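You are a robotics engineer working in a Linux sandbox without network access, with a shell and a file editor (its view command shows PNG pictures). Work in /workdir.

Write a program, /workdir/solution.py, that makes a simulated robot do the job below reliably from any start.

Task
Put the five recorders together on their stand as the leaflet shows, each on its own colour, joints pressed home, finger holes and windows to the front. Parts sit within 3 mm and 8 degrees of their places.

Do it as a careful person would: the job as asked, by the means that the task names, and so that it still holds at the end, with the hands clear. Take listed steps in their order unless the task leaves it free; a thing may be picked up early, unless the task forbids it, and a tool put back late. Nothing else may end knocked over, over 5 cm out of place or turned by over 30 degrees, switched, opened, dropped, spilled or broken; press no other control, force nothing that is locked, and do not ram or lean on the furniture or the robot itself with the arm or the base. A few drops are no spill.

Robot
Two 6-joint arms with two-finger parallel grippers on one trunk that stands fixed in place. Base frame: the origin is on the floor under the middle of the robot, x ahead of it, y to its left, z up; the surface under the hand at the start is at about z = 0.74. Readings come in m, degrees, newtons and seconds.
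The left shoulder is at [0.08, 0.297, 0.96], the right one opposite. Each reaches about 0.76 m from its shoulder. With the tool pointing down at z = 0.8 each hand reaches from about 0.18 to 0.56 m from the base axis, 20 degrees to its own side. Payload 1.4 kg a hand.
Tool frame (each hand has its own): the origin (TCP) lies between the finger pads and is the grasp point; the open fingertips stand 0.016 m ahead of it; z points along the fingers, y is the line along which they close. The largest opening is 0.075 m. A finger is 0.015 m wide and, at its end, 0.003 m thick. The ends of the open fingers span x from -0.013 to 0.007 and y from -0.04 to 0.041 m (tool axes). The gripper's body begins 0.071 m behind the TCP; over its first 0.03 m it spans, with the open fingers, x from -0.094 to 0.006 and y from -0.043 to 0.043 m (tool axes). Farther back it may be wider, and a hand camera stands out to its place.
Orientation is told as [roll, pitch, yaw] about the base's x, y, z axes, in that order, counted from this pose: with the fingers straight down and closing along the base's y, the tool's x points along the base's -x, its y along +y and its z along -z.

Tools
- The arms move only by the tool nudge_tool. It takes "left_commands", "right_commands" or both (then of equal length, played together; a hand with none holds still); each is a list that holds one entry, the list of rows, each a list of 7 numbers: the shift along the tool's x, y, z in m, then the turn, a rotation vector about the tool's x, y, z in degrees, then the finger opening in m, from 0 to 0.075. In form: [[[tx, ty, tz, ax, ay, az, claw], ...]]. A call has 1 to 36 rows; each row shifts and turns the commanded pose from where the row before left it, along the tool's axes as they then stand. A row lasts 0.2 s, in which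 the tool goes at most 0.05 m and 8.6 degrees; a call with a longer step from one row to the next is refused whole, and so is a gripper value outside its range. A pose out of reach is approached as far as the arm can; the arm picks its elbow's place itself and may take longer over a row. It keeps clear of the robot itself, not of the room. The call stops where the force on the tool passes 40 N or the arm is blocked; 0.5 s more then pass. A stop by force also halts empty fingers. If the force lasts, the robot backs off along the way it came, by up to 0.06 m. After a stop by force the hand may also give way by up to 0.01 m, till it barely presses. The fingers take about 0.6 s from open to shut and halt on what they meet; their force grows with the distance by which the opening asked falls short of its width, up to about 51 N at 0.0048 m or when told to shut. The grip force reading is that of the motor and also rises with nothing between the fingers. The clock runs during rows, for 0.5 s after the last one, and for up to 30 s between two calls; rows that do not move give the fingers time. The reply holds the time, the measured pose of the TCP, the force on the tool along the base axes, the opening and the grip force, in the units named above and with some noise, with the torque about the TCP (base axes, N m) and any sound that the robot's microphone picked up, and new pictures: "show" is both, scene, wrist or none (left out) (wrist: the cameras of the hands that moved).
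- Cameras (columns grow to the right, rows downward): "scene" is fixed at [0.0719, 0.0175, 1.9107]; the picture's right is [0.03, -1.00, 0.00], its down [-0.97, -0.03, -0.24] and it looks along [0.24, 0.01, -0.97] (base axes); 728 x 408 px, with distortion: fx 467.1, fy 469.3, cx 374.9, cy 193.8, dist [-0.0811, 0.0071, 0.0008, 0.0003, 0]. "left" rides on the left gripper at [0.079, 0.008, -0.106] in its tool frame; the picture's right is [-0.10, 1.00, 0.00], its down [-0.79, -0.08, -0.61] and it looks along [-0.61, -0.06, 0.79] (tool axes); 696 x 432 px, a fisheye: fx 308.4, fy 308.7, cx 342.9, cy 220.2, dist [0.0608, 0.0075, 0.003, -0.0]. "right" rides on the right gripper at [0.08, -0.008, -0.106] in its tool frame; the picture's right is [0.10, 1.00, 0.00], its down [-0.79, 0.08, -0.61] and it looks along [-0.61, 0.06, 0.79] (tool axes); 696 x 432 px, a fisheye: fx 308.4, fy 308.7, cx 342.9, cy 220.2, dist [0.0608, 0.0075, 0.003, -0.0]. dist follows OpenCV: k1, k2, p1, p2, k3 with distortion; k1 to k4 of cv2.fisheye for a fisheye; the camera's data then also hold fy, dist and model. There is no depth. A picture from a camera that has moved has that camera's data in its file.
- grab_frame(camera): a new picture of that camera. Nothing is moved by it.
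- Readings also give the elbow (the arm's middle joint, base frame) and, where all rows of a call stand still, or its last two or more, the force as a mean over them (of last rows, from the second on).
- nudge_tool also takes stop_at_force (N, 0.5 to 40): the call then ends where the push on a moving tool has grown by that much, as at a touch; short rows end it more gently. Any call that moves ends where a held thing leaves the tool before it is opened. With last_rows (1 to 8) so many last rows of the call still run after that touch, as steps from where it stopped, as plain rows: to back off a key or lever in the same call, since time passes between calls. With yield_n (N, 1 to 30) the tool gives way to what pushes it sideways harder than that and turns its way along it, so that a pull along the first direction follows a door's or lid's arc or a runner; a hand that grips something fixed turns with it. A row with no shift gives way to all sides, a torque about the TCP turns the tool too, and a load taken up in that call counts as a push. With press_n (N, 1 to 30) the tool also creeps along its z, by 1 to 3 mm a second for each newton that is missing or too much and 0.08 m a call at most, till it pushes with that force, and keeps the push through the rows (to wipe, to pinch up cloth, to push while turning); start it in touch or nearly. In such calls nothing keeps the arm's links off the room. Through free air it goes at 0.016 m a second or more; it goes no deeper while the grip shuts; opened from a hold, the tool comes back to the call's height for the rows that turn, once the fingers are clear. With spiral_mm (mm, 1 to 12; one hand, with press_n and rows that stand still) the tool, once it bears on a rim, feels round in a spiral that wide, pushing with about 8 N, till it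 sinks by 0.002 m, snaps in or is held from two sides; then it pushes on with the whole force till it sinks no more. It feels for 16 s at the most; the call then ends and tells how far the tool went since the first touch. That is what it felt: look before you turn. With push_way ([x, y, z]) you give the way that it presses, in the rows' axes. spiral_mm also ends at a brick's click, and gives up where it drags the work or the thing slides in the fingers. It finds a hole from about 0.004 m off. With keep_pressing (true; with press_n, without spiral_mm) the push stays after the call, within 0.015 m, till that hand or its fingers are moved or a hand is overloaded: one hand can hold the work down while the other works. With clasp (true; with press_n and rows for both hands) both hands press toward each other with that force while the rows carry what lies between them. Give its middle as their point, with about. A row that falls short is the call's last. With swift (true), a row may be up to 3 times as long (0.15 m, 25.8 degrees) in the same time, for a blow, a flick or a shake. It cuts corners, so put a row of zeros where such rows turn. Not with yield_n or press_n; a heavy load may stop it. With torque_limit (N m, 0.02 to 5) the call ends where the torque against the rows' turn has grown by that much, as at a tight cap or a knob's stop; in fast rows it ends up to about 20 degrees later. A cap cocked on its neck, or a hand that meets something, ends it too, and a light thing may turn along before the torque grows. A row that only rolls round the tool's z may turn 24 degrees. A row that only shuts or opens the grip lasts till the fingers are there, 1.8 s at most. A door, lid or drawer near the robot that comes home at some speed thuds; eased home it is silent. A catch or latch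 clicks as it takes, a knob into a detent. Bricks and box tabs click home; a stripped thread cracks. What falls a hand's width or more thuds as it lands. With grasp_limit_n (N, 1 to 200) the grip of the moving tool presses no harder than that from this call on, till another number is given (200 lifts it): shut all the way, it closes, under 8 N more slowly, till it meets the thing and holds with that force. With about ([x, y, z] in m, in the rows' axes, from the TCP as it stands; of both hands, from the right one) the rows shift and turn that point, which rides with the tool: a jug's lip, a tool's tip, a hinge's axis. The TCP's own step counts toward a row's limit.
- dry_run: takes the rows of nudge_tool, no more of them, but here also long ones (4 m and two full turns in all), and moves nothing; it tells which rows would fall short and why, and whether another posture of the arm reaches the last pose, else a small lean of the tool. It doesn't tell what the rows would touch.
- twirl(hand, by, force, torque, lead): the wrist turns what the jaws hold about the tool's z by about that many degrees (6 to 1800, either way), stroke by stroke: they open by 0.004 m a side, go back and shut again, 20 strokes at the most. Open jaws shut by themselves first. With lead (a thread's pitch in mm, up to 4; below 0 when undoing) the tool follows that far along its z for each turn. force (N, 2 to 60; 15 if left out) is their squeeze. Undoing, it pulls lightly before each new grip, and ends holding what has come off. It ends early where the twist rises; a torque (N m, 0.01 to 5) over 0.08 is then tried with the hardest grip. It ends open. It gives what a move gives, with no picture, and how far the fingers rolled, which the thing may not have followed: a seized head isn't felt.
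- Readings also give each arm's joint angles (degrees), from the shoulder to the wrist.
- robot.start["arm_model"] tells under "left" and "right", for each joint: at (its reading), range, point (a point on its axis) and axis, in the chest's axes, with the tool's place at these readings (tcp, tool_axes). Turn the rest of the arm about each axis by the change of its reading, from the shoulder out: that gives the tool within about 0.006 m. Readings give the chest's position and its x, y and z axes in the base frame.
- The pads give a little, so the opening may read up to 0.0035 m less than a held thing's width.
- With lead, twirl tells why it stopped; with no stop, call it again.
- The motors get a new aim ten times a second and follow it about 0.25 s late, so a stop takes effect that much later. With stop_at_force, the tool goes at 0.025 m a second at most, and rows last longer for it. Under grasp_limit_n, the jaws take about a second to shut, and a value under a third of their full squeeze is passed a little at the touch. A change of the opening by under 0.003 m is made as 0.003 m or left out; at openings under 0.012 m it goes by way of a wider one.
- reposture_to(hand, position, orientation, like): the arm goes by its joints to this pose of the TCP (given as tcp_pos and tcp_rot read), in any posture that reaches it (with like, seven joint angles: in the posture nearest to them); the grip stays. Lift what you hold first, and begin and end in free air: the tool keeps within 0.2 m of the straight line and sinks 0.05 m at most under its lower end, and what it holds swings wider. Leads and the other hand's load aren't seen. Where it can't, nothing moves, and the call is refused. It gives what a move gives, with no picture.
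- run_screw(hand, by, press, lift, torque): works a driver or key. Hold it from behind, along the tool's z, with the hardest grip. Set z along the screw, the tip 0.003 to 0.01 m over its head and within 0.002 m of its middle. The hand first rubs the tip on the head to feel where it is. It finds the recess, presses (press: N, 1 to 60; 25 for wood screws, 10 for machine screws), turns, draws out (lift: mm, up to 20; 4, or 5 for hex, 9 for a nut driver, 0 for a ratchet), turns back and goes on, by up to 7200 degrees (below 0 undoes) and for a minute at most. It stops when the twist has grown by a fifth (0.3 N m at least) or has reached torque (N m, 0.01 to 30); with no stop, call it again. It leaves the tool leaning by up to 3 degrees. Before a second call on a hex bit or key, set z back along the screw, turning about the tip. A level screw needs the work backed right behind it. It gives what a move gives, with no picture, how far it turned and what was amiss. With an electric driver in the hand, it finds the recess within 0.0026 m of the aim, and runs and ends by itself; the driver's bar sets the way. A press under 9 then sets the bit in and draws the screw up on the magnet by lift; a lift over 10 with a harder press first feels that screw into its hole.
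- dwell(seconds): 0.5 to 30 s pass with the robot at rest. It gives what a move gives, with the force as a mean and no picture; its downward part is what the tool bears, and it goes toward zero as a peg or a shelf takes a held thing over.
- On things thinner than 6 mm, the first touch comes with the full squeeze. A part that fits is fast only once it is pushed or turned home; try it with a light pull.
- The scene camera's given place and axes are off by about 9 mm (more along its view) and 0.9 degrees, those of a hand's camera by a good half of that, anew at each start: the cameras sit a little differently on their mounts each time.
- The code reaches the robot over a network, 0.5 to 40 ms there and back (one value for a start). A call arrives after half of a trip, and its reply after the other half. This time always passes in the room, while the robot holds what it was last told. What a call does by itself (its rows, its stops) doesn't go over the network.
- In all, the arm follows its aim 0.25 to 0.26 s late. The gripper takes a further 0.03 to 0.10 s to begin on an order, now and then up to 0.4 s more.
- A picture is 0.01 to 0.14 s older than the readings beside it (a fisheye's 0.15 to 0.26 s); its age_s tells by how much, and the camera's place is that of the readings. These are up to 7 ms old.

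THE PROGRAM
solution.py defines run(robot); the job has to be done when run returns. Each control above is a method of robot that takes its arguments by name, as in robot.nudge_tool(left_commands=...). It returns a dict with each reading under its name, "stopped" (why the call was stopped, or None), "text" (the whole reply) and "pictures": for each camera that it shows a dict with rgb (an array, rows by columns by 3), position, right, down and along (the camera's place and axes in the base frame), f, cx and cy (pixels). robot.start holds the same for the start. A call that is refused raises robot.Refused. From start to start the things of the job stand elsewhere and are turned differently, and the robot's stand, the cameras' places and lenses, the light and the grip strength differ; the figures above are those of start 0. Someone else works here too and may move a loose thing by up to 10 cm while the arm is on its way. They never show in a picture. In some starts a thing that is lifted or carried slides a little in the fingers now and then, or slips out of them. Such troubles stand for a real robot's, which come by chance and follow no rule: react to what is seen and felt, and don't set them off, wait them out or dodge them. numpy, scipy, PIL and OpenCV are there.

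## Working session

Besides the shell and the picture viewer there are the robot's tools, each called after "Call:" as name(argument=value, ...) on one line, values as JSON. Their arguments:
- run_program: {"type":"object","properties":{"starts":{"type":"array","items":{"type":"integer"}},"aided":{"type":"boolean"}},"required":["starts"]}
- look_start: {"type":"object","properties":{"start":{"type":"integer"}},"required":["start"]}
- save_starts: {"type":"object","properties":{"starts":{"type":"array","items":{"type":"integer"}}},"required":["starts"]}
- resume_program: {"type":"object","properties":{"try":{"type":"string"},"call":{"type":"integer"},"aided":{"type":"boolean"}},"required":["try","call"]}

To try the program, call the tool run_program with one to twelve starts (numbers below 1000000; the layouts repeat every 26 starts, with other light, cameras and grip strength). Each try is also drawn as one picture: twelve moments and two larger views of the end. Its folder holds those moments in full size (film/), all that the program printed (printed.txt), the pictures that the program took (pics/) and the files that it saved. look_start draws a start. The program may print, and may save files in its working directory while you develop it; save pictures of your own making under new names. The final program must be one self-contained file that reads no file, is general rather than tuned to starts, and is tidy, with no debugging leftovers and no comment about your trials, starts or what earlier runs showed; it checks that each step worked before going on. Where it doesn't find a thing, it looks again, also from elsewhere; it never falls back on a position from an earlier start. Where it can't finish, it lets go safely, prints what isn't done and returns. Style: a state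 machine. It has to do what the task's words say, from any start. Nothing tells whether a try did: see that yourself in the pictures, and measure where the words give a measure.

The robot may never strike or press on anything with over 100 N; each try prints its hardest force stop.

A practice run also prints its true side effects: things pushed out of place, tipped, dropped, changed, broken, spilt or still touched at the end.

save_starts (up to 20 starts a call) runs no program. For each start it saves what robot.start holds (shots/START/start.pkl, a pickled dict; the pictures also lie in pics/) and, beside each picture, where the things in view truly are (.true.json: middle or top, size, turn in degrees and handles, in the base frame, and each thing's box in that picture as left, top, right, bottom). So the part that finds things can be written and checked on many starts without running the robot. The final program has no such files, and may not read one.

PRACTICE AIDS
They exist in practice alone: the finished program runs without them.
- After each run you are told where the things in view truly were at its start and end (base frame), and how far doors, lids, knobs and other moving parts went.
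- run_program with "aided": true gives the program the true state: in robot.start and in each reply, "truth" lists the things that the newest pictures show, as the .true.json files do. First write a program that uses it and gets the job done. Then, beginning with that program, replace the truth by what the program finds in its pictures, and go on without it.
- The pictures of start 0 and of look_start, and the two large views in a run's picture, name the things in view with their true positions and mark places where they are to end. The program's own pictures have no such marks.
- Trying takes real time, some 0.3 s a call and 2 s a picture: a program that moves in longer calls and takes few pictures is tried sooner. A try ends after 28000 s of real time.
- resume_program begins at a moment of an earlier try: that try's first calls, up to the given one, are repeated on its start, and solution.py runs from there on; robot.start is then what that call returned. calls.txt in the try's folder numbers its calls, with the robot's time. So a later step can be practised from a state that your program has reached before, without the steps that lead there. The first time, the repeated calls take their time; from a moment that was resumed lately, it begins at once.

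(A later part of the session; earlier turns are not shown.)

```bash
cd /workdir; ls -la src dev; cat src/00_head.py src/10_geometry.py src/15_parts.py
```

```text
dev:
total 13244
drwxr-xr-x 2 agent agent    4096 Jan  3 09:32 .
drwxr-xr-x 8 agent agent    4096 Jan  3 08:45 ..
-rw-r--r-- 1 agent agent 1079492 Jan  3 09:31 a.png
-rw-r--r-- 1 agent agent    1183 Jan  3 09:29 a.txt
-rw-r--r-- 1 agent agent    5677 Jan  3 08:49 arm_exp.py
-rw-r--r-- 1 agent agent 1817725 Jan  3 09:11 b.png
-rw-r--r-- 1 agent agent    1207 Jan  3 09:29 b.txt
-rw-r--r-- 1 agent agent    1824 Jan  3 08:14 base0.py
-rw-r--r-- 1 agent agent    2087 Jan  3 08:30 base1.py
-rw-r--r-- 1 agent agent    2455 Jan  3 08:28 base2.py
-rw-r--r-- 1 agent agent     748 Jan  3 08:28 cal0.py
-rw-r--r-- 1 agent agent    3079 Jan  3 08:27 cal1.py
-rw-r--r-- 1 agent agent    1448 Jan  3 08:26 cal2.py
-rw-r--r-- 1 agent agent     637 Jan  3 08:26 cal3.py
-rw-r--r-- 1 agent agent    1628 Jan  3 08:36 cal4.py
-rw-r--r-- 1 agent agent     833 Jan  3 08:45 cal_exp.py
-rw-r--r-- 1 agent agent   34984 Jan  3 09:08 dense24.pkl
-rw-r--r-- 1 agent agent     919 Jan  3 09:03 exp10.py
-rw-r--r-- 1 agent agent    1013 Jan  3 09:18 exp11.py
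-rw-r--r-- 1 agent agent    1248 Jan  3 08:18 exp3.py
-rw-r--r-- 1 agent agent    2805 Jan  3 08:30 exp4.py
-rw-r--r-- 1 agent agent    1890 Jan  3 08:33 exp5.py
-rw-r--r-- 1 agent agent    1083 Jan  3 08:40 exp6.py
-rw-r--r-- 1 agent agent    1673 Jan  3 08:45 exp7.py
-rw-r--r-- 1 agent agent    1642 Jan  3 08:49 exp8.py
-rw-r--r-- 1 agent agent    1061 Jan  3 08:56 exp9.py
-rw-r--r-- 1 agent agent    1288 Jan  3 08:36 id1.py
-rw-r--r-- 1 agent agent    1123 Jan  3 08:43 id2.py
-rw-r--r-- 1 agent agent    1571 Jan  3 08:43 id3.py
-rw-r--r-- 1 agent agent    1239 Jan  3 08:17 kin0.py
-rw-r--r-- 1 agent agent    1004 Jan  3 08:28 kin1.py
-rw-r--r-- 1 agent agent  216039 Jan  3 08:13 lay.png
-rw-r--r-- 1 agent agent    1681 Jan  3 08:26 lay.py
-rw-r--r-- 1 agent agent     900 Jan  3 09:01 lib.py
-rw-r--r-- 1 agent agent     103 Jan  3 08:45 mk.sh
-rw-r--r-- 1 agent agent     911 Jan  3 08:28 mkcal0.py
-rw-r--r-- 1 agent agent    2587 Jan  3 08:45 mkcal1.py
-rw-r--r-- 1 agent agent     669 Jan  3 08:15 mont.py
-rw-r--r-- 1 agent agent    1583 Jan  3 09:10 old.py
-rw-r--r-- 1 agent agent     320 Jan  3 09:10 p1.py
-rw-r--r-- 1 agent agent    1264 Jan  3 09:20 p10.py
-rw-r--r-- 1 agent agent    1517 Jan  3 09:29 p11.py
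-rw-r--r-- 1 agent agent     657 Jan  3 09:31 p12.py
-rw-r--r-- 1 agent agent     364 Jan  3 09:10 p2.py
-rw-r--r-- 1 agent agent     944 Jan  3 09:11 p3.py
-rw-r--r-- 1 agent agent     809 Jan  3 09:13 p4.py
-rw-r--r-- 1 agent agent    1191 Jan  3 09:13 p5.py
-rw-r--r-- 1 agent agent     474 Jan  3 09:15 p6.py
-rw-r--r-- 1 agent agent    3331 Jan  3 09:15 p7.py
-rw-r--r-- 1 agent agent    1618 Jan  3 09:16 p8.py
-rw-r--r-- 1 agent agent    1097 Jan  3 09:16 p9.py
-rw-r--r-- 1 agent agent     907 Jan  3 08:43 plot.py
-rw-r--r-- 1 agent agent    2603 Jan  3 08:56 poses.py
-rw-r--r-- 1 agent agent 2386937 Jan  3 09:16 res.pkl
-rw-r--r-- 1 agent agent    5100 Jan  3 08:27 sfm.py
-rw-r--r-- 1 agent agent     644 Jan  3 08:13 sheet.py
-rw-r--r-- 1 agent agent 2664745 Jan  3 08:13 sheet0.png
-rw-r--r-- 1 agent agent 2692126 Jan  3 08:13 sheet1.png
-rw-r--r-- 1 agent agent 2360988 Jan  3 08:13 sheet2.png
-rw-r--r-- 1 agent agent     515 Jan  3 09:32 simscene.py
-rw-r--r-- 1 agent agent    1253 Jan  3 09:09 t5.py
-rw-r--r-- 1 agent agent    1399 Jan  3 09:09 t6.py
-rw-r--r-- 1 agent agent     715 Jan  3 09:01 t_cal.py
-rw-r--r-- 1 agent agent    1324 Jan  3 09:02 t_cal2.py
-rw-r--r-- 1 agent agent     503 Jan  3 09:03 t_cal3.py
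-rw-r--r-- 1 agent agent     737 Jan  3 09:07 t_cal4.py
-rw-r--r-- 1 agent agent     722 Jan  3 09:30 t_face.py
-rw-r--r-- 1 agent agent    1302 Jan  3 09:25 t_find.py
-rw-r--r-- 1 agent agent     421 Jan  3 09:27 t_find2.py
-rw-r--r-- 1 agent agent    1549 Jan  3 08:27 tri.py
-rw-r--r-- 1 agent agent    1089 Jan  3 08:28 tri2.py
-rw-r--r-- 1 agent agent     422 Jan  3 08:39 v6.py
-rw-r--r-- 1 agent agent    1877 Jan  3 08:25 view1.py
-rw-r--r-- 1 agent agent     835 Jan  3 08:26 view2.py
-rw-r--r-- 1 agent agent     825 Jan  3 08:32 view3.py
-rw-r--r-- 1 agent agent     879 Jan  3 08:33 view4.py
-rw-r--r-- 1 agent agent    1074 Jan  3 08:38 view5.py
-rw-r--r-- 1 agent agent    1838 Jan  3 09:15 vis.py

src:
total 104
drwxr-xr-x 2 agent agent 4096 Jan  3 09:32 .
drwxr-xr-x 8 agent agent 4096 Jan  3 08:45 ..
-rw-r--r-- 1 agent agent  266 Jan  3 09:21 00_head.py
-rw-r--r-- 1 agent agent 5854 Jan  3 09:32 10_geometry.py
-rw-r--r-- 1 agent agent 6855 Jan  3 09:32 15_parts.py
-rw-r--r-- 1 agent agent 7982 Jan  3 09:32 20_arm.py
-rw-r--r-- 1 agent agent 4204 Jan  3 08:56 25_rig.py
-rw-r--r-- 1 agent agent 3670 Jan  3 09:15 30_view.py
-rw-r--r-- 1 agent agent 6958 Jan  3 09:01 35_calibration.py
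-rw-r--r-- 1 agent agent 9032 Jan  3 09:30 40_fitting.py
-rw-r--r-- 1 agent agent 4738 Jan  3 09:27 45_search.py
-rw-r--r-- 1 agent agent 6961 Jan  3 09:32 50_scene.py
-rw-r--r-- 1 agent agent 6691 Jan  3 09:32 55_room.py
-rw-r--r-- 1 agent agent 8208 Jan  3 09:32 60_plan.py
"""Puts five recorders together on their stand."""
import itertools
from dataclasses import dataclass, replace

import cv2
import numpy as np
from scipy import sparse
from scipy.sparse.csgraph import connected_components
from scipy.spatial.transform import Rotation


# ------------------------------------------------------------------ geometry

X, Y, Z = np.eye(3)
DEG = np.pi / 180
TABLE = 0.74
DICE = np.random.default_rng(0)


def unit(v):
    return v / (np.linalg.norm(v, axis=-1, keepdims=True) + 1e-12)


def wrap(angle):
    return (angle + np.pi) % (2 * np.pi) - np.pi


def shortfall(value, least, plenty):
    """A cost that grows from 0 at plenty to 1 at the least, and is infinite below that."""
    return np.where(value >= least, np.minimum((value - plenty) / (plenty - least), 0) ** 2, np.inf)


def turn(axis, angle):
    """Rotation matrices about the x, y or z axis (0, 1, 2)."""
    cos, sin = np.cos(angle), np.sin(angle)
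    i, j = (axis + 1) % 3, (axis + 2) % 3
    out = np.zeros(np.shape(angle) + (3, 3))
    out[..., axis, axis] = 1
    out[..., i, i] = out[..., j, j] = cos
    out[..., i, j], out[..., j, i] = -sin, sin
    return out


def frame(position=(0, 0, 0), rotation=np.eye(3)):
    """Poses as 4 x 4 matrices."""
    out = np.zeros(np.broadcast_shapes(np.shape(position)[:-1], np.shape(rotation)[:-2]) + (4, 4))
    out[..., :3, :3], out[..., :3, 3], out[..., 3, 3] = rotation, position, 1
    return out


def twist(six):
    """The pose made of a shift and a rotation vector."""
    six = np.asarray(six, float)
    return frame(six[..., :3], Rotation.from_rotvec(six[..., 3:]).as_matrix())


def untwist(pose):
    return np.concatenate([pose[..., :3, 3], Rotation.from_matrix(pose[..., :3, :3]).as_rotvec()], -1)


def inverse(pose):
    back = np.swapaxes(pose[..., :3, :3], -1, -2)
    return frame(-(back @ pose[..., :3, 3:])[..., 0], back)


def carry(pose, points):
    """Points given in a pose's axes, told in the axes that the pose is told in."""
    points = np.asarray(points, float)
    if points.ndim == 1:
        return pose[..., :3, :3] @ points + pose[..., :3, 3]
    return points @ np.swapaxes(pose[..., :3, :3], -1, -2) + pose[..., None, :3, 3]


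def hand_axes(heading, lean, roll=0.0):
    """Tool axes for fingers that lean from straight down towards a heading."""
    return turn(2, heading) @ turn(1, np.pi - lean) @ turn(2, roll)


class Solid:
    """A box, widened by a radius round its z axis: so also a cylinder."""

    def __init__(self, pose, half, radius=0.0):
        self.pose, self.half, self.radius = pose, np.asarray(half), radius
        self.extent = np.abs(pose[:3, :3]) @ (self.half + [radius, radius, 0])

    def near(self, points, margin):
        (x, y, z), reach = self.pose[:3, 3], self.extent + margin
        return ((np.abs(points[..., 0] - x) < reach[0]) & (np.abs(points[..., 1] - y) < reach[1])
                & (np.abs(points[..., 2] - z) < reach[2]))

    def distance(self, points):
        x, y, z = np.moveaxis(np.abs((points - self.pose[:3, 3]) @ self.pose[:3, :3]) - self.half, -1, 0)
        flat = np.where((x > 0) & (y > 0), np.hypot(x, y), np.maximum(x, y)) - self.radius
        return np.where((flat > 0) & (z > 0), np.hypot(flat, z), np.maximum(flat, z))


# ---------------------------------------------------------------- kinematics

LINKS = np.array([[0, 0, 0], [0.02, 0, 0], [0, 0, 0.264], [-0.06, 0, 0.245],
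                  [0, 0, 0.0737], [0, 0, 0], [0.0439, 0, 0.1665]])
JOINT_AXES = (2, 1, 1, 1, 0, 2)
JOINT_LOW = np.array([-148, -88, 16, -88, -88, -118]) * DEG
JOINT_HIGH = np.array([148, 118, 175, 88, 88, 118]) * DEG
STIFFNESS = np.array([80.0, 80, 80, 10, 10, 10])            # N m / rad


def chain(angles):
    """Joint origins, joint axes and the tool's pose, in the axes of the arm's base."""
    rotation, point = np.eye(3), np.zeros(np.shape(angles)[:-1] + (3,))
    origins, axes = [], []
    for joint, axis in enumerate(JOINT_AXES):
        point = point + rotation @ LINKS[joint]
        rotation = rotation @ turn(axis, angles[..., joint])
        origins.append(point)
        axes.append(rotation[..., axis])
    return np.stack(origins, -2), np.stack(axes, -2), frame(point + rotation @ LINKS[6], rotation)


def joint_angles(tool):
    """The angles that give a tool pose in the axes of the arm's base; nan where out of reach."""
    wrist = carry(tool, -LINKS[6])
    swing = np.arctan2(wrist[..., 1], wrist[..., 0])
    local = turn(2, -swing) @ tool[..., :3, :3]
    pitch = np.arctan2(local[..., 0, 2], local[..., 2, 2]) % (2 * np.pi)
    out = np.hypot(wrist[..., 0], wrist[..., 1]) - LINKS[1, 0] - LINKS[4, 2] * np.sin(pitch)
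    up = wrist[..., 2] - LINKS[4, 2] * np.cos(pitch)
    upper, fore = LINKS[2, 2], np.linalg.norm(LINKS[3])
    with np.errstate(invalid="ignore"):
        bend = np.arccos((out ** 2 + up ** 2 - upper ** 2 - fore ** 2) / (2 * upper * fore))
    shoulder = np.arctan2(out, up) - np.arctan2(fore * np.sin(bend), upper + fore * np.cos(bend))
    elbow = bend + np.arctan2(-LINKS[3, 0], LINKS[3, 2])
    return np.stack([swing, shoulder, elbow, pitch - shoulder - elbow,
                     np.arcsin(np.clip(-local[..., 1, 2], -1, 1)),
                     np.arctan2(local[..., 1, 0], local[..., 1, 1])], -1)


def joint_margin(angles):
    """How far the nearest joint is from its limit; negative where out of reach."""
    return np.nan_to_num(np.minimum(angles - JOINT_LOW, JOINT_HIGH - angles), nan=-1.0).min(-1)


def weight_torque(angles):
    """The torque of the arm's own weight about each joint."""
    origins, axes, tool = chain(angles)
    at, ahead = np.moveaxis(origins, -2, 0), tool[..., :3, 2]
    masses = [(1.47, (at[1] + at[2]) / 2), (0.98, (at[2] + at[3]) / 2), (0.47, 0.3 * at[3] + 0.7 * at[4]),
              (0.40, at[4] + 0.02 * ahead), (0.70, at[4] + 0.075 * ahead)]
    torque = np.zeros(np.shape(angles))
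    for link, (mass, middle) in enumerate(masses, 2):
        moment = np.cross(middle[..., None, :] - origins, -9.81 * mass * Z)
        torque[..., :link] += (moment * axes).sum(-1)[..., :link]
    return torque


# --------------------------------------------------------------------- parts

COLOURS = ("red", "cream", "brown", "blue", "green")
KINDS = ("seat", "foot", "body", "head")
SMALL = ("red", "green")
SMALL_SCALE = (0.766, 0.875)                                      # in length and in girth
OWN, IVORY, WOOD, DARK = range(4)

# Height and radius in mm, and the paint of the stretch that follows.
PROFILES = {
    "seat": [(0, 24.2, OWN), (0, 4.5, WOOD), (39.5, 4.5, WOOD), (42, 3.2, WOOD), (43, 1, WOOD)],
    "foot": [(0, 6, OWN), (0, 15.5, IVORY), (3.8, 15.4, OWN), (10, 12.8, OWN), (20, 10.4, OWN), (30, 9.6, OWN),
             (35, 9.7, OWN), (42, 10.8, OWN), (50, 12.5, OWN), (56, 12.8, OWN), (62, 12.3, OWN), (66, 11.7, OWN),
             (66, 7.4, DARK)],
    "body": [(0, 5, WOOD), (0, 7.1, WOOD), (13.5, 7.1, OWN), (13.5, 9.5, OWN), (141.5, 11.45, OWN),
             (141.5, 8.6, WOOD), (159, 8.6, WOOD), (159, 6, DARK)],
    "head": [(0, 9, OWN), (0, 13.8, OWN), (5.3, 15.4, IVORY), (11.2, 15.4, OWN), (26, 12.1, OWN), (81, 12.7, OWN),
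             (86, 15.3, IVORY), (89.8, 15.3, OWN), (98, 14.2, OWN), (105, 13.3, OWN), (112, 12, OWN),
             (122, 9.5, OWN), (122, 6, DARK)]}
BEAK = [(90, -16), (98, -14.2), (105, -6.5), (112, 0.3), (122, 4.5)]      # height, and where the cut-away back lies

# Holes and windows: height in mm, angle from the front in degrees, half height and half width in mm.
MARKS = {
    "seat": [],
    "foot": [(44.7, -14, 1.8, 1.8), (44.7, 14, 1.3, 1.3)],
    "body": [(28.4, 0, 2, 2), (48.2, 0, 2.8, 2.8), (66.3, 0, 2.1, 2.1), (85.3, 0, 2.6, 2.6), (103.3, 0, 2.6, 2.6),
             (121.5, 0, 2.3, 2.3), (130, 180, 2.3, 2.3)],
    "head": [(76.7, 0, 2, 4.2)]}
NESTS = {"seat": 0, "foot": 52.5, "body": 141.5, "head": 0}       # height at which the next part's lower end sits
AROUND = np.arange(48) * np.pi / 24


class Shape:
    """A turned shape: the origin is at its lower end, z points up it and x to its front."""

    def __init__(self, kind, small):
        long, wide = np.multiply(SMALL_SCALE if small else (1, 1), 0.001)
        self.heights, self.radii, paints = np.transpose(PROFILES[kind]) * [[long], [wide], [1]]
        if kind == "seat":
            self.radii *= 0.001 / wide
        self.length, self.radius, self.nest = self.heights[-1], self.radii[1:].max(), NESTS[kind] * long
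        self.marks = np.reshape(MARKS[kind], (-1, 4)) * [long, DEG, wide, wide]
        self.beak = np.transpose(BEAK if kind == "head" else [(0, -99)]) * [[long], [wide]]
        self.paints = np.r_[DARK, paints[:-1], DARK].astype(int)
        x = np.maximum(np.outer(self.radii, np.cos(AROUND)), np.interp(self.heights, *self.beak)[:, None])
        half = np.sqrt(np.abs(self.radii[:, None] ** 2 - x ** 2))
        self.rings = np.stack([x, np.clip(np.outer(self.radii, np.sin(AROUND)), -half, half),
                               self.heights[:, None] + 0 * x], -1)
        self.rounds = np.roll(self.rings, -1, 1) - np.roll(self.rings, 1, 1)
        self.slopes = np.diff(self.rings, axis=0)
        self.normals = unit(np.cross(self.rounds[1:] + self.rounds[:-1], self.slopes))
        bends = np.cross(unit(self.slopes[1:, 0]), unit(self.slopes[:-1, 0]))[:, 1]
        self.corners = np.r_[1, bends, 1] > 0.6

    def radius_at(self, height):
        return np.interp(height, self.heights[1:-1], self.radii[1:-1], left=0, right=0)

    def holds(self, points):
        x, y, z = np.moveaxis(points, -1, 0)
        return (np.hypot(x, y) < self.radius_at(z) - 0.0002) & (x > np.interp(z, *self.beak) + 0.0002)

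    def outline(self, eye):
        """Points on the edges that an eye sees, their outward normals, and the paint just inside each."""
        facing = (self.normals * (eye - self.rings[:-1])).sum(-1)
        shown = facing > 0
        band, spoke = np.nonzero((shown != np.roll(shown, -1, 1)) & (self.slopes[..., 2] > 0))
        counts = np.ceil(self.slopes[band, 0, 2] / 0.004).astype(int)
        share = np.concatenate([(np.arange(n) + 0.5) / n for n in counts] + [[]])[:, None]
        band, spoke = np.repeat(band, counts), np.repeat(spoke, counts)
        beside = (spoke + 1) % len(AROUND)
        mix = (facing[band, spoke] / (facing[band, spoke] - facing[band, beside]))[:, None]
        slope = self.slopes[band, spoke] * (1 - mix) + self.slopes[band, beside] * mix
        flanks = self.rings[band, spoke] * (1 - mix) + self.rings[band, beside] * mix + share * slope
        slope = np.where(shown[band, spoke, None], slope, -slope)

        shown = np.vstack([shown[:1], shown, shown[-1:]])
        below, above = self.paints[:-1, None], self.paints[1:, None]
        edge = np.where(self.corners[:, None], shown[:-1] | shown[1:], shown[:-1] & shown[1:] & (below != above))
        ring, spoke = np.nonzero(edge & (np.arange(len(AROUND)) % 2 == 0) & (np.abs(self.rounds).sum(-1) > 0.001))
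        lower = (shown[:-1] & (~shown[1:] | (below <= above)))[ring, spoke]
        rounds = np.where(lower[:, None], -1, 1) * self.rounds[ring, spoke]

        points, along = np.vstack([flanks, self.rings[ring, spoke]]), np.vstack([slope, rounds])
        paints = self.paints[np.r_[band + 1, ring + 1 - lower]]
        sight = unit(eye - points)
        normals = np.cross(unit(along), sight)
        hidden = self.holds(points + np.geomspace(0.002, 0.06, 9)[:, None, None] * sight).any(0)
        keep = ~hidden & (np.linalg.norm(normals, axis=1) > 0.35)
        return points[keep], unit(normals[keep]), paints[keep]


@dataclass(eq=False)
class Part:
    """A piece of a recorder, or its seat on the stand."""
    colour: str
    kind: str
    shape: Shape
    place: np.ndarray = None          # its pose; while it is held, in the tool's axes
    holder: "Arm" = None
    faced: bool = False               # whether its holes or window have been seen

    def __str__(self):
        return f"{self.colour} {self.kind}"

    @property
    def pose(self):
        return self.holder.tool @ self.place if self.holder else self.place

    def pose_in(self, view):
        return view.tools[self.holder] @ self.place if self.holder else self.place

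    def point(self, share):
        """The point of its axis at this share of its length."""
        return carry(self.pose, share * self.shape.length * Z)

    @property
    def upright(self):
        return self.pose[2, 2] > 0.9

    @property
    def solid(self):
        radius = self.shape.radius_at(0.01) if self.kind == "seat" else self.shape.radius
        return Solid(self.pose @ frame(self.shape.length / 2 * Z), self.shape.length / 2 * Z, radius)

    @property
    def bottom(self):
        return carry(self.pose, self.shape.rings)[..., 2].min()


STAND_SIZE = np.array([0.09, 0.38, 0.0243])
BOARD_SIZE = np.array([0.184, 0.124, 0.016])
SEATS = np.outer(np.arange(-2, 3), 0.074 * Y)                     # in the stand's axes
```

```bash
cd /workdir; cat src/20_arm.py src/25_rig.py src/30_view.py
```

```text
# ---------------------------------------------------------------------- arms

FLEX = np.array([0.04, 0.053, 0.038, 0.21, 0.3, 0.25]) * DEG      # per N m, between motor and link
BACKLASH = np.array([0.17, 0.08, 0.05, 0.06, 0.11, 0.06]) * DEG
FRICTION = np.array([0.45, 0.65, 1.05, 1.05, 0.9, 0.9]) * DEG     # lead at which a joint slides
FRICTION_BY_LOAD = np.array([0, 0.1, 0, 0.2, 0, 0]) * DEG         # per N m
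ROW_SHIFT, ROW_TURN, ROWS = 0.045, 8 * DEG, 36
AJAR = 0.014                                                      # opening that hides least from the camera


def hand_model():
    """The hand as groups of balls (x, y, z, radius), with the side to which each group opens."""
    ribs = [(0.0135, -0.005, 0.0015, 2), (0.006, -0.012, 0.003, 2), (-0.003, -0.020, 0.004, 3),
            (-0.013, -0.029, 0.0055, 4), (-0.025, -0.040, 0.007, 4), (-0.040, -0.058, 0.0095, 5),
            (-0.061, -0.092, 0.013, 6)]
    finger = np.array([(x, radius, z, radius) for z, back, radius, count in ribs
                       for x in np.linspace(back + 0.8 * radius, 0.0065 - 0.6 * radius, count)])
    rails = [(x, y, -0.089, 0.021) for x in (-0.079, -0.044, -0.009) for y in (-0.033, -0.011, 0.011, 0.033)]
    motor = [(-0.044, 0, z, 0.036) for z in (-0.125, -0.15, -0.175, -0.195)]
    camera = [(x, 0, -0.118, 0.011) for x in (0, 0.02, 0.04, 0.06)] + [(0.083, 0, -0.115, 0.025)]
    return [(finger, 1), (finger * [1, -1, 1, 1], -1), (np.array(rails), 0), (np.array(motor), 0),
            (np.array(camera), 0)]


HAND = np.vstack([balls for balls, _ in hand_model()])
HAND_SIDE = np.concatenate([[side] * len(balls) for balls, side in hand_model()])
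LIMB_STEPS = np.linspace(0, 1, 6)[:, None]
ARM_RADII = np.concatenate([HAND[:, 3], [0.042] * 2, [0.052] * 6, [0.045] * 6])
ARM_GROUPS = np.repeat(np.arange(8), [len(balls) for balls, _ in hand_model()] + [2, 6, 6])


class Arm:
    """One arm: where it truly is, as far as calibration tells, and what it was last told."""

    def __init__(self, side, start):
        self.side, self.sign = side, 1 if side == "left" else -1
        self.shoulder = np.array([0.06, 0.3 * self.sign, 0.96])
        self.base = frame(self.shoulder)
        self.offset, self.flex, self.backlash = np.zeros(6), FLEX, BACKLASH
        self.aim = self.plain_angles(start["arm_model"][side]["at"])
        self.opening = start[side + "_grip_width"]
        self.extra_lead = np.zeros((2, 6))                        # learnt, for falling and rising angles
        picture = start["pictures"][side]
        axes = Rotation.from_matrix(np.column_stack([picture[k] for k in ("right", "down", "along")]))
        self.mount = inverse(self.pose(self.aim)) @ frame(picture["position"], axes.as_matrix())
        self.lens = np.array([picture["f"], picture["fy"], picture["cx"], picture["cy"], *picture["dist"][:3]])
        self.gains = np.ones(3, np.float32)
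        self.read(start)

    def plain_angles(self, degrees):
        angles = np.array(degrees)[[0, 1, 3, 4, 5, 6]] * DEG - [0, 0, 0, 0, np.pi / 2, 0]
        return angles * [-self.sign, 1, 1, 1, -self.sign, -self.sign]

    def read(self, reply):
        """Takes in a reply; the tool's and the elbow's places sharpen the rounded joint readings."""
        rough = self.plain_angles(reply[self.side + "_joint angles"])
        origins, axes, tool = chain(rough)
        rates = np.vstack([np.cross(axes, tool[:3, 3] - origins).T,
                           np.cross(axes, origins[2] - origins).T * [1, 1, 0, 0, 0, 0], 0.2 * np.eye(6)])
        gaps = np.r_[reply[self.side + "_tcp_pos"] - self.shoulder - tool[:3, 3],
                     reply[self.side + "_elbow"] - self.shoulder - origins[2], np.zeros(6)]
        self.reading = rough + np.linalg.lstsq(rates, gaps, rcond=None)[0]
        self.width = reply[self.side + "_grip_width"]

    @property
    def torque(self):
        return STIFFNESS * (self.aim - self.reading) - weight_torque(self.reading)

    def link_shift(self, torque):
        """How far the links stand from what the motors read."""
        return self.offset - self.flex * torque - self.backlash * np.tanh(torque / 0.1)

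    @property
    def angles(self):
        return self.reading + self.link_shift(self.torque)

    @property
    def tool(self):
        return self.pose(self.angles)

    def pose(self, angles):
        return self.base @ chain(angles)[2]

    def solve(self, tool):
        return joint_angles(inverse(self.base) @ tool)

    def strain(self, angles):
        """A cost for postures near a joint's limit or a dead point; infinite for those that won't do."""
        margin, wrist = joint_margin(angles - self.offset), chain(angles)[0][..., 4, :2]
        out, elbow = (wrist * turn(2, angles[..., 0])[..., :2, 0]).sum(-1), angles[..., 2] - max(self.offset[2], 0)
        return shortfall(margin, 4 * DEG, 20 * DEG) + shortfall(out, 0.06, 0.15) + shortfall(elbow, 22 * DEG, 60 * DEG)

    def rates(self, angles, point):
        """How fast a point that rides with the tool moves with each joint (3 x 6)."""
        origins, axes, _ = chain(angles)
        return np.swapaxes(np.cross(axes @ self.base[:3, :3].T, point[..., None, :] - carry(self.base, origins)), -1, -2)

    def balls(self, angles, opening):
        """Middles of the balls that enclose hand and arm."""
        origins, _, tool = chain(angles)
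        at = np.moveaxis(origins[..., None, :], -3, 0)
        hand = carry(tool, HAND[:, :3] + np.outer(HAND_SIDE, Y) * opening / 2)
        limbs = [at[3], (at[3] + at[4]) / 2, at[2] + (at[3] - at[2]) * LIMB_STEPS * 0.85,
                 at[1] + (at[2] - at[1]) * LIMB_STEPS]
        return carry(self.base, np.concatenate([hand] + limbs, -2))

    def lead(self, angles, way):
        """How far the aim must run ahead for each joint to slide (way = 1 or -1) or to rest (between)."""
        friction = FRICTION + FRICTION_BY_LOAD * np.abs(weight_torque(angles))
        return self.extra_lead.mean(0) + way * (friction + np.diff(self.extra_lead, axis=0)[0] / 2)

    def aim_at(self, angles, lead):
        return angles - self.link_shift(STIFFNESS * lead - weight_torque(angles)) + lead

    def aims_along(self, path):
        """Aims that draw the joints along a path in spite of their friction."""
        at, aims = self.angles, []
        middle = self.lead(at, 0)
        way = np.clip((self.aim - self.reading - middle) / (self.lead(at, 1) - middle), -0.7, 0.7)
        for angles in path:
            moves = np.abs(angles - at) > 0.06 * DEG
            way, at = np.where(moves, np.sign(angles - at), way), np.where(moves, angles, at)
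            aims.append(self.aim_at(at, self.lead(at, way)))
        return aims

    def aim_to_push(self, angles, force):
        """The aim at which the tool stays where it is and exerts a force."""
        torque = force @ self.rates(angles, self.pose(angles)[..., :3, 3])
        return self.aim_at(angles, self.lead(angles, 0) + torque / STIFFNESS)

    def learn_lead(self, last_stretch):
        """Learns from the lead that is left after a free move."""
        way = np.sign(last_stretch)
        surprise = np.clip(self.aim - self.reading - self.lead(self.angles, way), -0.6 * DEG, 0.6 * DEG)
        self.extra_lead[(way > 0) * 1, np.arange(6)] += 0.25 * surprise * (np.abs(last_stretch) > 2 * DEG)

    def rows(self, aims):
        """Rows for nudge_tool that lead the command through these aims, and the aim after each row."""
        stations = [self.aim]
        for aim in aims:
            step = untwist(inverse(chain(stations[-1])[2]) @ chain(aim)[2])
            count = int(max(np.linalg.norm(step[:3]) / ROW_SHIFT, np.linalg.norm(step[3:]) / ROW_TURN)) + 1
            stations += list(np.linspace(stations[-1], aim, count + 1)[1:])
        tools = chain(np.array(stations))[2]
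        steps = untwist(inverse(tools[:-1]) @ tools[1:]) / [1, 1, 1, DEG, DEG, DEG]
        return [step + [float(self.opening)] for step in steps.tolist()], stations[1:]


class Hitch(Exception):
    """A step did not go as planned."""


class Rig:
    """Both arms and the link to the robot."""

    def __init__(self, robot):
        self.robot = robot
        self.arms = [Arm("left", robot.start), Arm("right", robot.start)]

    def other(self, arm):
        return self.arms[arm is self.arms[0]]

    def drive(self, aims, show="none"):
        """Plays a list of aims for each arm given, together; returns the last reply."""
        plans = {arm: arm.rows(way) for arm, way in aims.items()}
        length = max(len(rows) for rows, _ in plans.values())
        for rows, stations in plans.values():
            stations += stations[-1:] * (length - len(rows))
            rows += [[0.0] * 6 + rows[-1][6:]] * (length - len(rows))
        for first in range(0, length, ROWS):
            commands = {arm.side + "_commands": [rows[first:first + ROWS]] for arm, (rows, _) in plans.items()}
            reply = self.robot.nudge_tool(**commands, show=show if first + ROWS >= length else "none")
            for arm, (_, stations) in plans.items():
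                arm.aim = stations[first:first + ROWS][-1]
            self.read(reply)
            fault = reply["stopped"] or next((k for k in reply if "out of reach" in k or "would meet" in k), None)
            if fault:
                for arm in plans:
                    self.anchor(arm)
                raise Hitch(fault)
        return reply

    def read(self, reply):
        for arm in self.arms:
            arm.read(reply)

    def anchor(self, arm):
        """Sets the command to a known pose, after the robot has changed it by itself."""
        arm.aim = np.clip(arm.reading, JOINT_LOW + DEG, JOINT_HIGH - DEG)
        tool = chain(arm.aim)[2]
        angles = Rotation.from_matrix(tool[:3, :3] @ hand_axes(0.0, 0.0).T).as_euler("xyz", degrees=True)
        try:
            self.read(self.robot.reposture_to(hand=arm.side, position=(arm.shoulder + tool[:3, 3]).tolist(),
                                              orientation=angles.tolist()))
        except self.robot.Refused:
            arm.aim = arm.reading

    def glide(self, routes):
        """Moves arms through free air by way of the given joint angles, easing in and out."""
        aims, last_stretch = {}, {}
        for arm, route in routes.items():
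            corners = np.array([arm.angles, *route])
            fine = np.vstack([np.linspace(a, b, 20) for a, b in zip(corners, corners[1:])])
            tools = arm.pose(fine)
            steps = np.linalg.norm(untwist(inverse(tools[:-1]) @ tools[1:]).reshape(-1, 2, 3), axis=2)
            clock = np.r_[0, np.cumsum((steps / [ROW_SHIFT, ROW_TURN]).max(1) + 1e-9)]
            count = int(clock[-1] * 1.05) + 3
            pace = np.minimum(np.minimum(np.arange(1, count + 1), np.arange(count, 0, -1)), 3)
            ticks = np.cumsum(pace) / pace.sum() * clock[-1]
            path = list(np.column_stack([np.interp(ticks, clock, joint) for joint in fine.T]))
            aims[arm], last_stretch[arm] = arm.aims_along(path + path[-1:] * 2), corners[-1] - corners[-2]
        self.drive(aims)
        for arm in routes:
            arm.learn_lead(last_stretch[arm])

    def slide(self, arm, tool, pace=0.012):
        """Moves the tool in a straight line, by so much a row."""
        step = untwist(inverse(arm.tool) @ tool)
        count = int(max(np.linalg.norm(step[:3]) / pace, np.linalg.norm(step[3:]) / (4 * DEG))) + 1
        self.follow(arm, arm.solve(arm.tool @ twist(np.outer(np.arange(1, count + 1) / count, step))))

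    def follow(self, arm, path):
        """Moves through joint angles, one set a row, and lets the arm settle."""
        if joint_margin(np.array(path)).min() < 2 * DEG:
            raise Hitch("out of reach")
        self.drive({arm: arm.aims_along([*path, path[-1], path[-1]])})

    def jaws(self, arm, opening):
        arm.opening = opening
        self.drive({arm: [arm.aim] * 2})

    def look(self, *arms):
        """A view from the camera of each of these arms."""
        pictures = self.drive({arm: [arm.aim] for arm in arms}, show="wrist")["pictures"]
        return [View(pictures[arm.side]["rgb"], arm, self.arms) for arm in arms]


# --------------------------------------------------------------------- views

def fisheye(points, lens):
    """Pixels of points given in the camera's axes."""
    off = np.hypot(points[..., 0], points[..., 1]) + 1e-12
    angle = np.arctan2(off, points[..., 2])
    square = angle * angle
    scale = angle * (1 + square * (lens[..., 4] + square * (lens[..., 5] + square * lens[..., 6]))) / off
    return points[..., :2] * scale[..., None] * lens[..., :2] + lens[..., 2:4]


def sight_lines(pixels, lens):
    flat = (pixels - lens[..., 2:4]) / lens[..., :2]
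    angle = bent = np.linalg.norm(flat, axis=-1)
    for _ in range(10):
        angle = bent / (1 + angle ** 2 * (lens[..., 4] + angle ** 2 * (lens[..., 5] + angle ** 2 * lens[..., 6])))
    return np.concatenate([unit(flat) * np.sin(angle)[..., None], np.cos(angle)[..., None]], -1)


def sample(image, pixels):
    """An image's values between its pixels."""
    flat = pixels.astype(np.float32).reshape(-1, 2)
    padded = np.vstack([flat, np.zeros((1024 - len(flat) % 1024, 2), np.float32)]).reshape(-1, 1024, 2)
    values = cv2.remap(image, padded, None, cv2.INTER_LINEAR, borderMode=cv2.BORDER_REPLICATE)
    return values.reshape((-1,) + image.shape[2:])[:len(flat)].reshape(pixels.shape[:-1] + image.shape[2:])


class View:
    """A hand camera's picture, with where the camera was and what the robot itself hid from it."""

    def __init__(self, rgb, arm, arms):
        self.rgb, self.arm = rgb, arm
        self.states = {each: (each.reading, each.torque, each.width) for each in arms}
        self.place()

    def place(self, pose=None):
        angles = {arm: reading + arm.link_shift(torque) for arm, (reading, torque, _) in self.states.items()}
        self.tools = {arm: arm.pose(angles[arm]) for arm in angles}
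        self.pose = self.tools[self.arm] @ self.arm.mount if pose is None else pose
        self.eye, self.lens = self.pose[:3, 3], self.arm.lens
        self.free = np.zeros(self.rgb.shape[:2], np.float32)      # how far each pixel sees past the robot
        cv2.circle(self.free, self.lens[2:4].astype(int).tolist(), int(1.1 * self.lens[0]), 9.0, -1)
        rim = turn(2, np.arange(8) * np.pi / 4)[..., 0]
        covers = []
        for arm, (_, _, width) in self.states.items():
            middles = carry(inverse(self.pose), arm.balls(angles[arm], width))
            across = unit(np.cross(middles, X))
            edges = middles[:, None] + (ARM_RADII + 0.0015)[:, None, None] * (
                rim[:, :1] * across[:, None] + rim[:, 1:2] * np.cross(unit(middles), across)[:, None])
            ahead = (unit(middles)[:, 2] > 0.1) & ((ARM_GROUPS < 4) | (arm is not self.arm))
            for group in np.unique(ARM_GROUPS[ahead]):
                own = ahead & (ARM_GROUPS == group)
                hull = cv2.convexHull(fisheye(edges[own], self.lens).round().astype(np.int32).reshape(-1, 2))
                covers.append((np.linalg.norm(middles[own], axis=1).min() - 0.01, hull))
        for depth, hull in sorted(covers, key=lambda cover: -cover[0]):
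            cv2.fillConvexPoly(self.free, hull, float(depth))
        self.free[:3] = self.free[-3:] = self.free[:, :3] = self.free[:, -3:] = 0

    def pixels(self, points):
        return fisheye((points - self.eye) @ self.pose[:3, :3], self.lens)

    def sees(self, points, pixels=None):
        pixels = self.pixels(points) if pixels is None else pixels
        return sample(self.free, pixels.round()) > np.linalg.norm(points - self.eye, axis=-1)

    def colours(self, pixels):
        """Colours at these pixels, without the camera's cast."""
        return sample(self.rgb, pixels) * self.arm.gains
```

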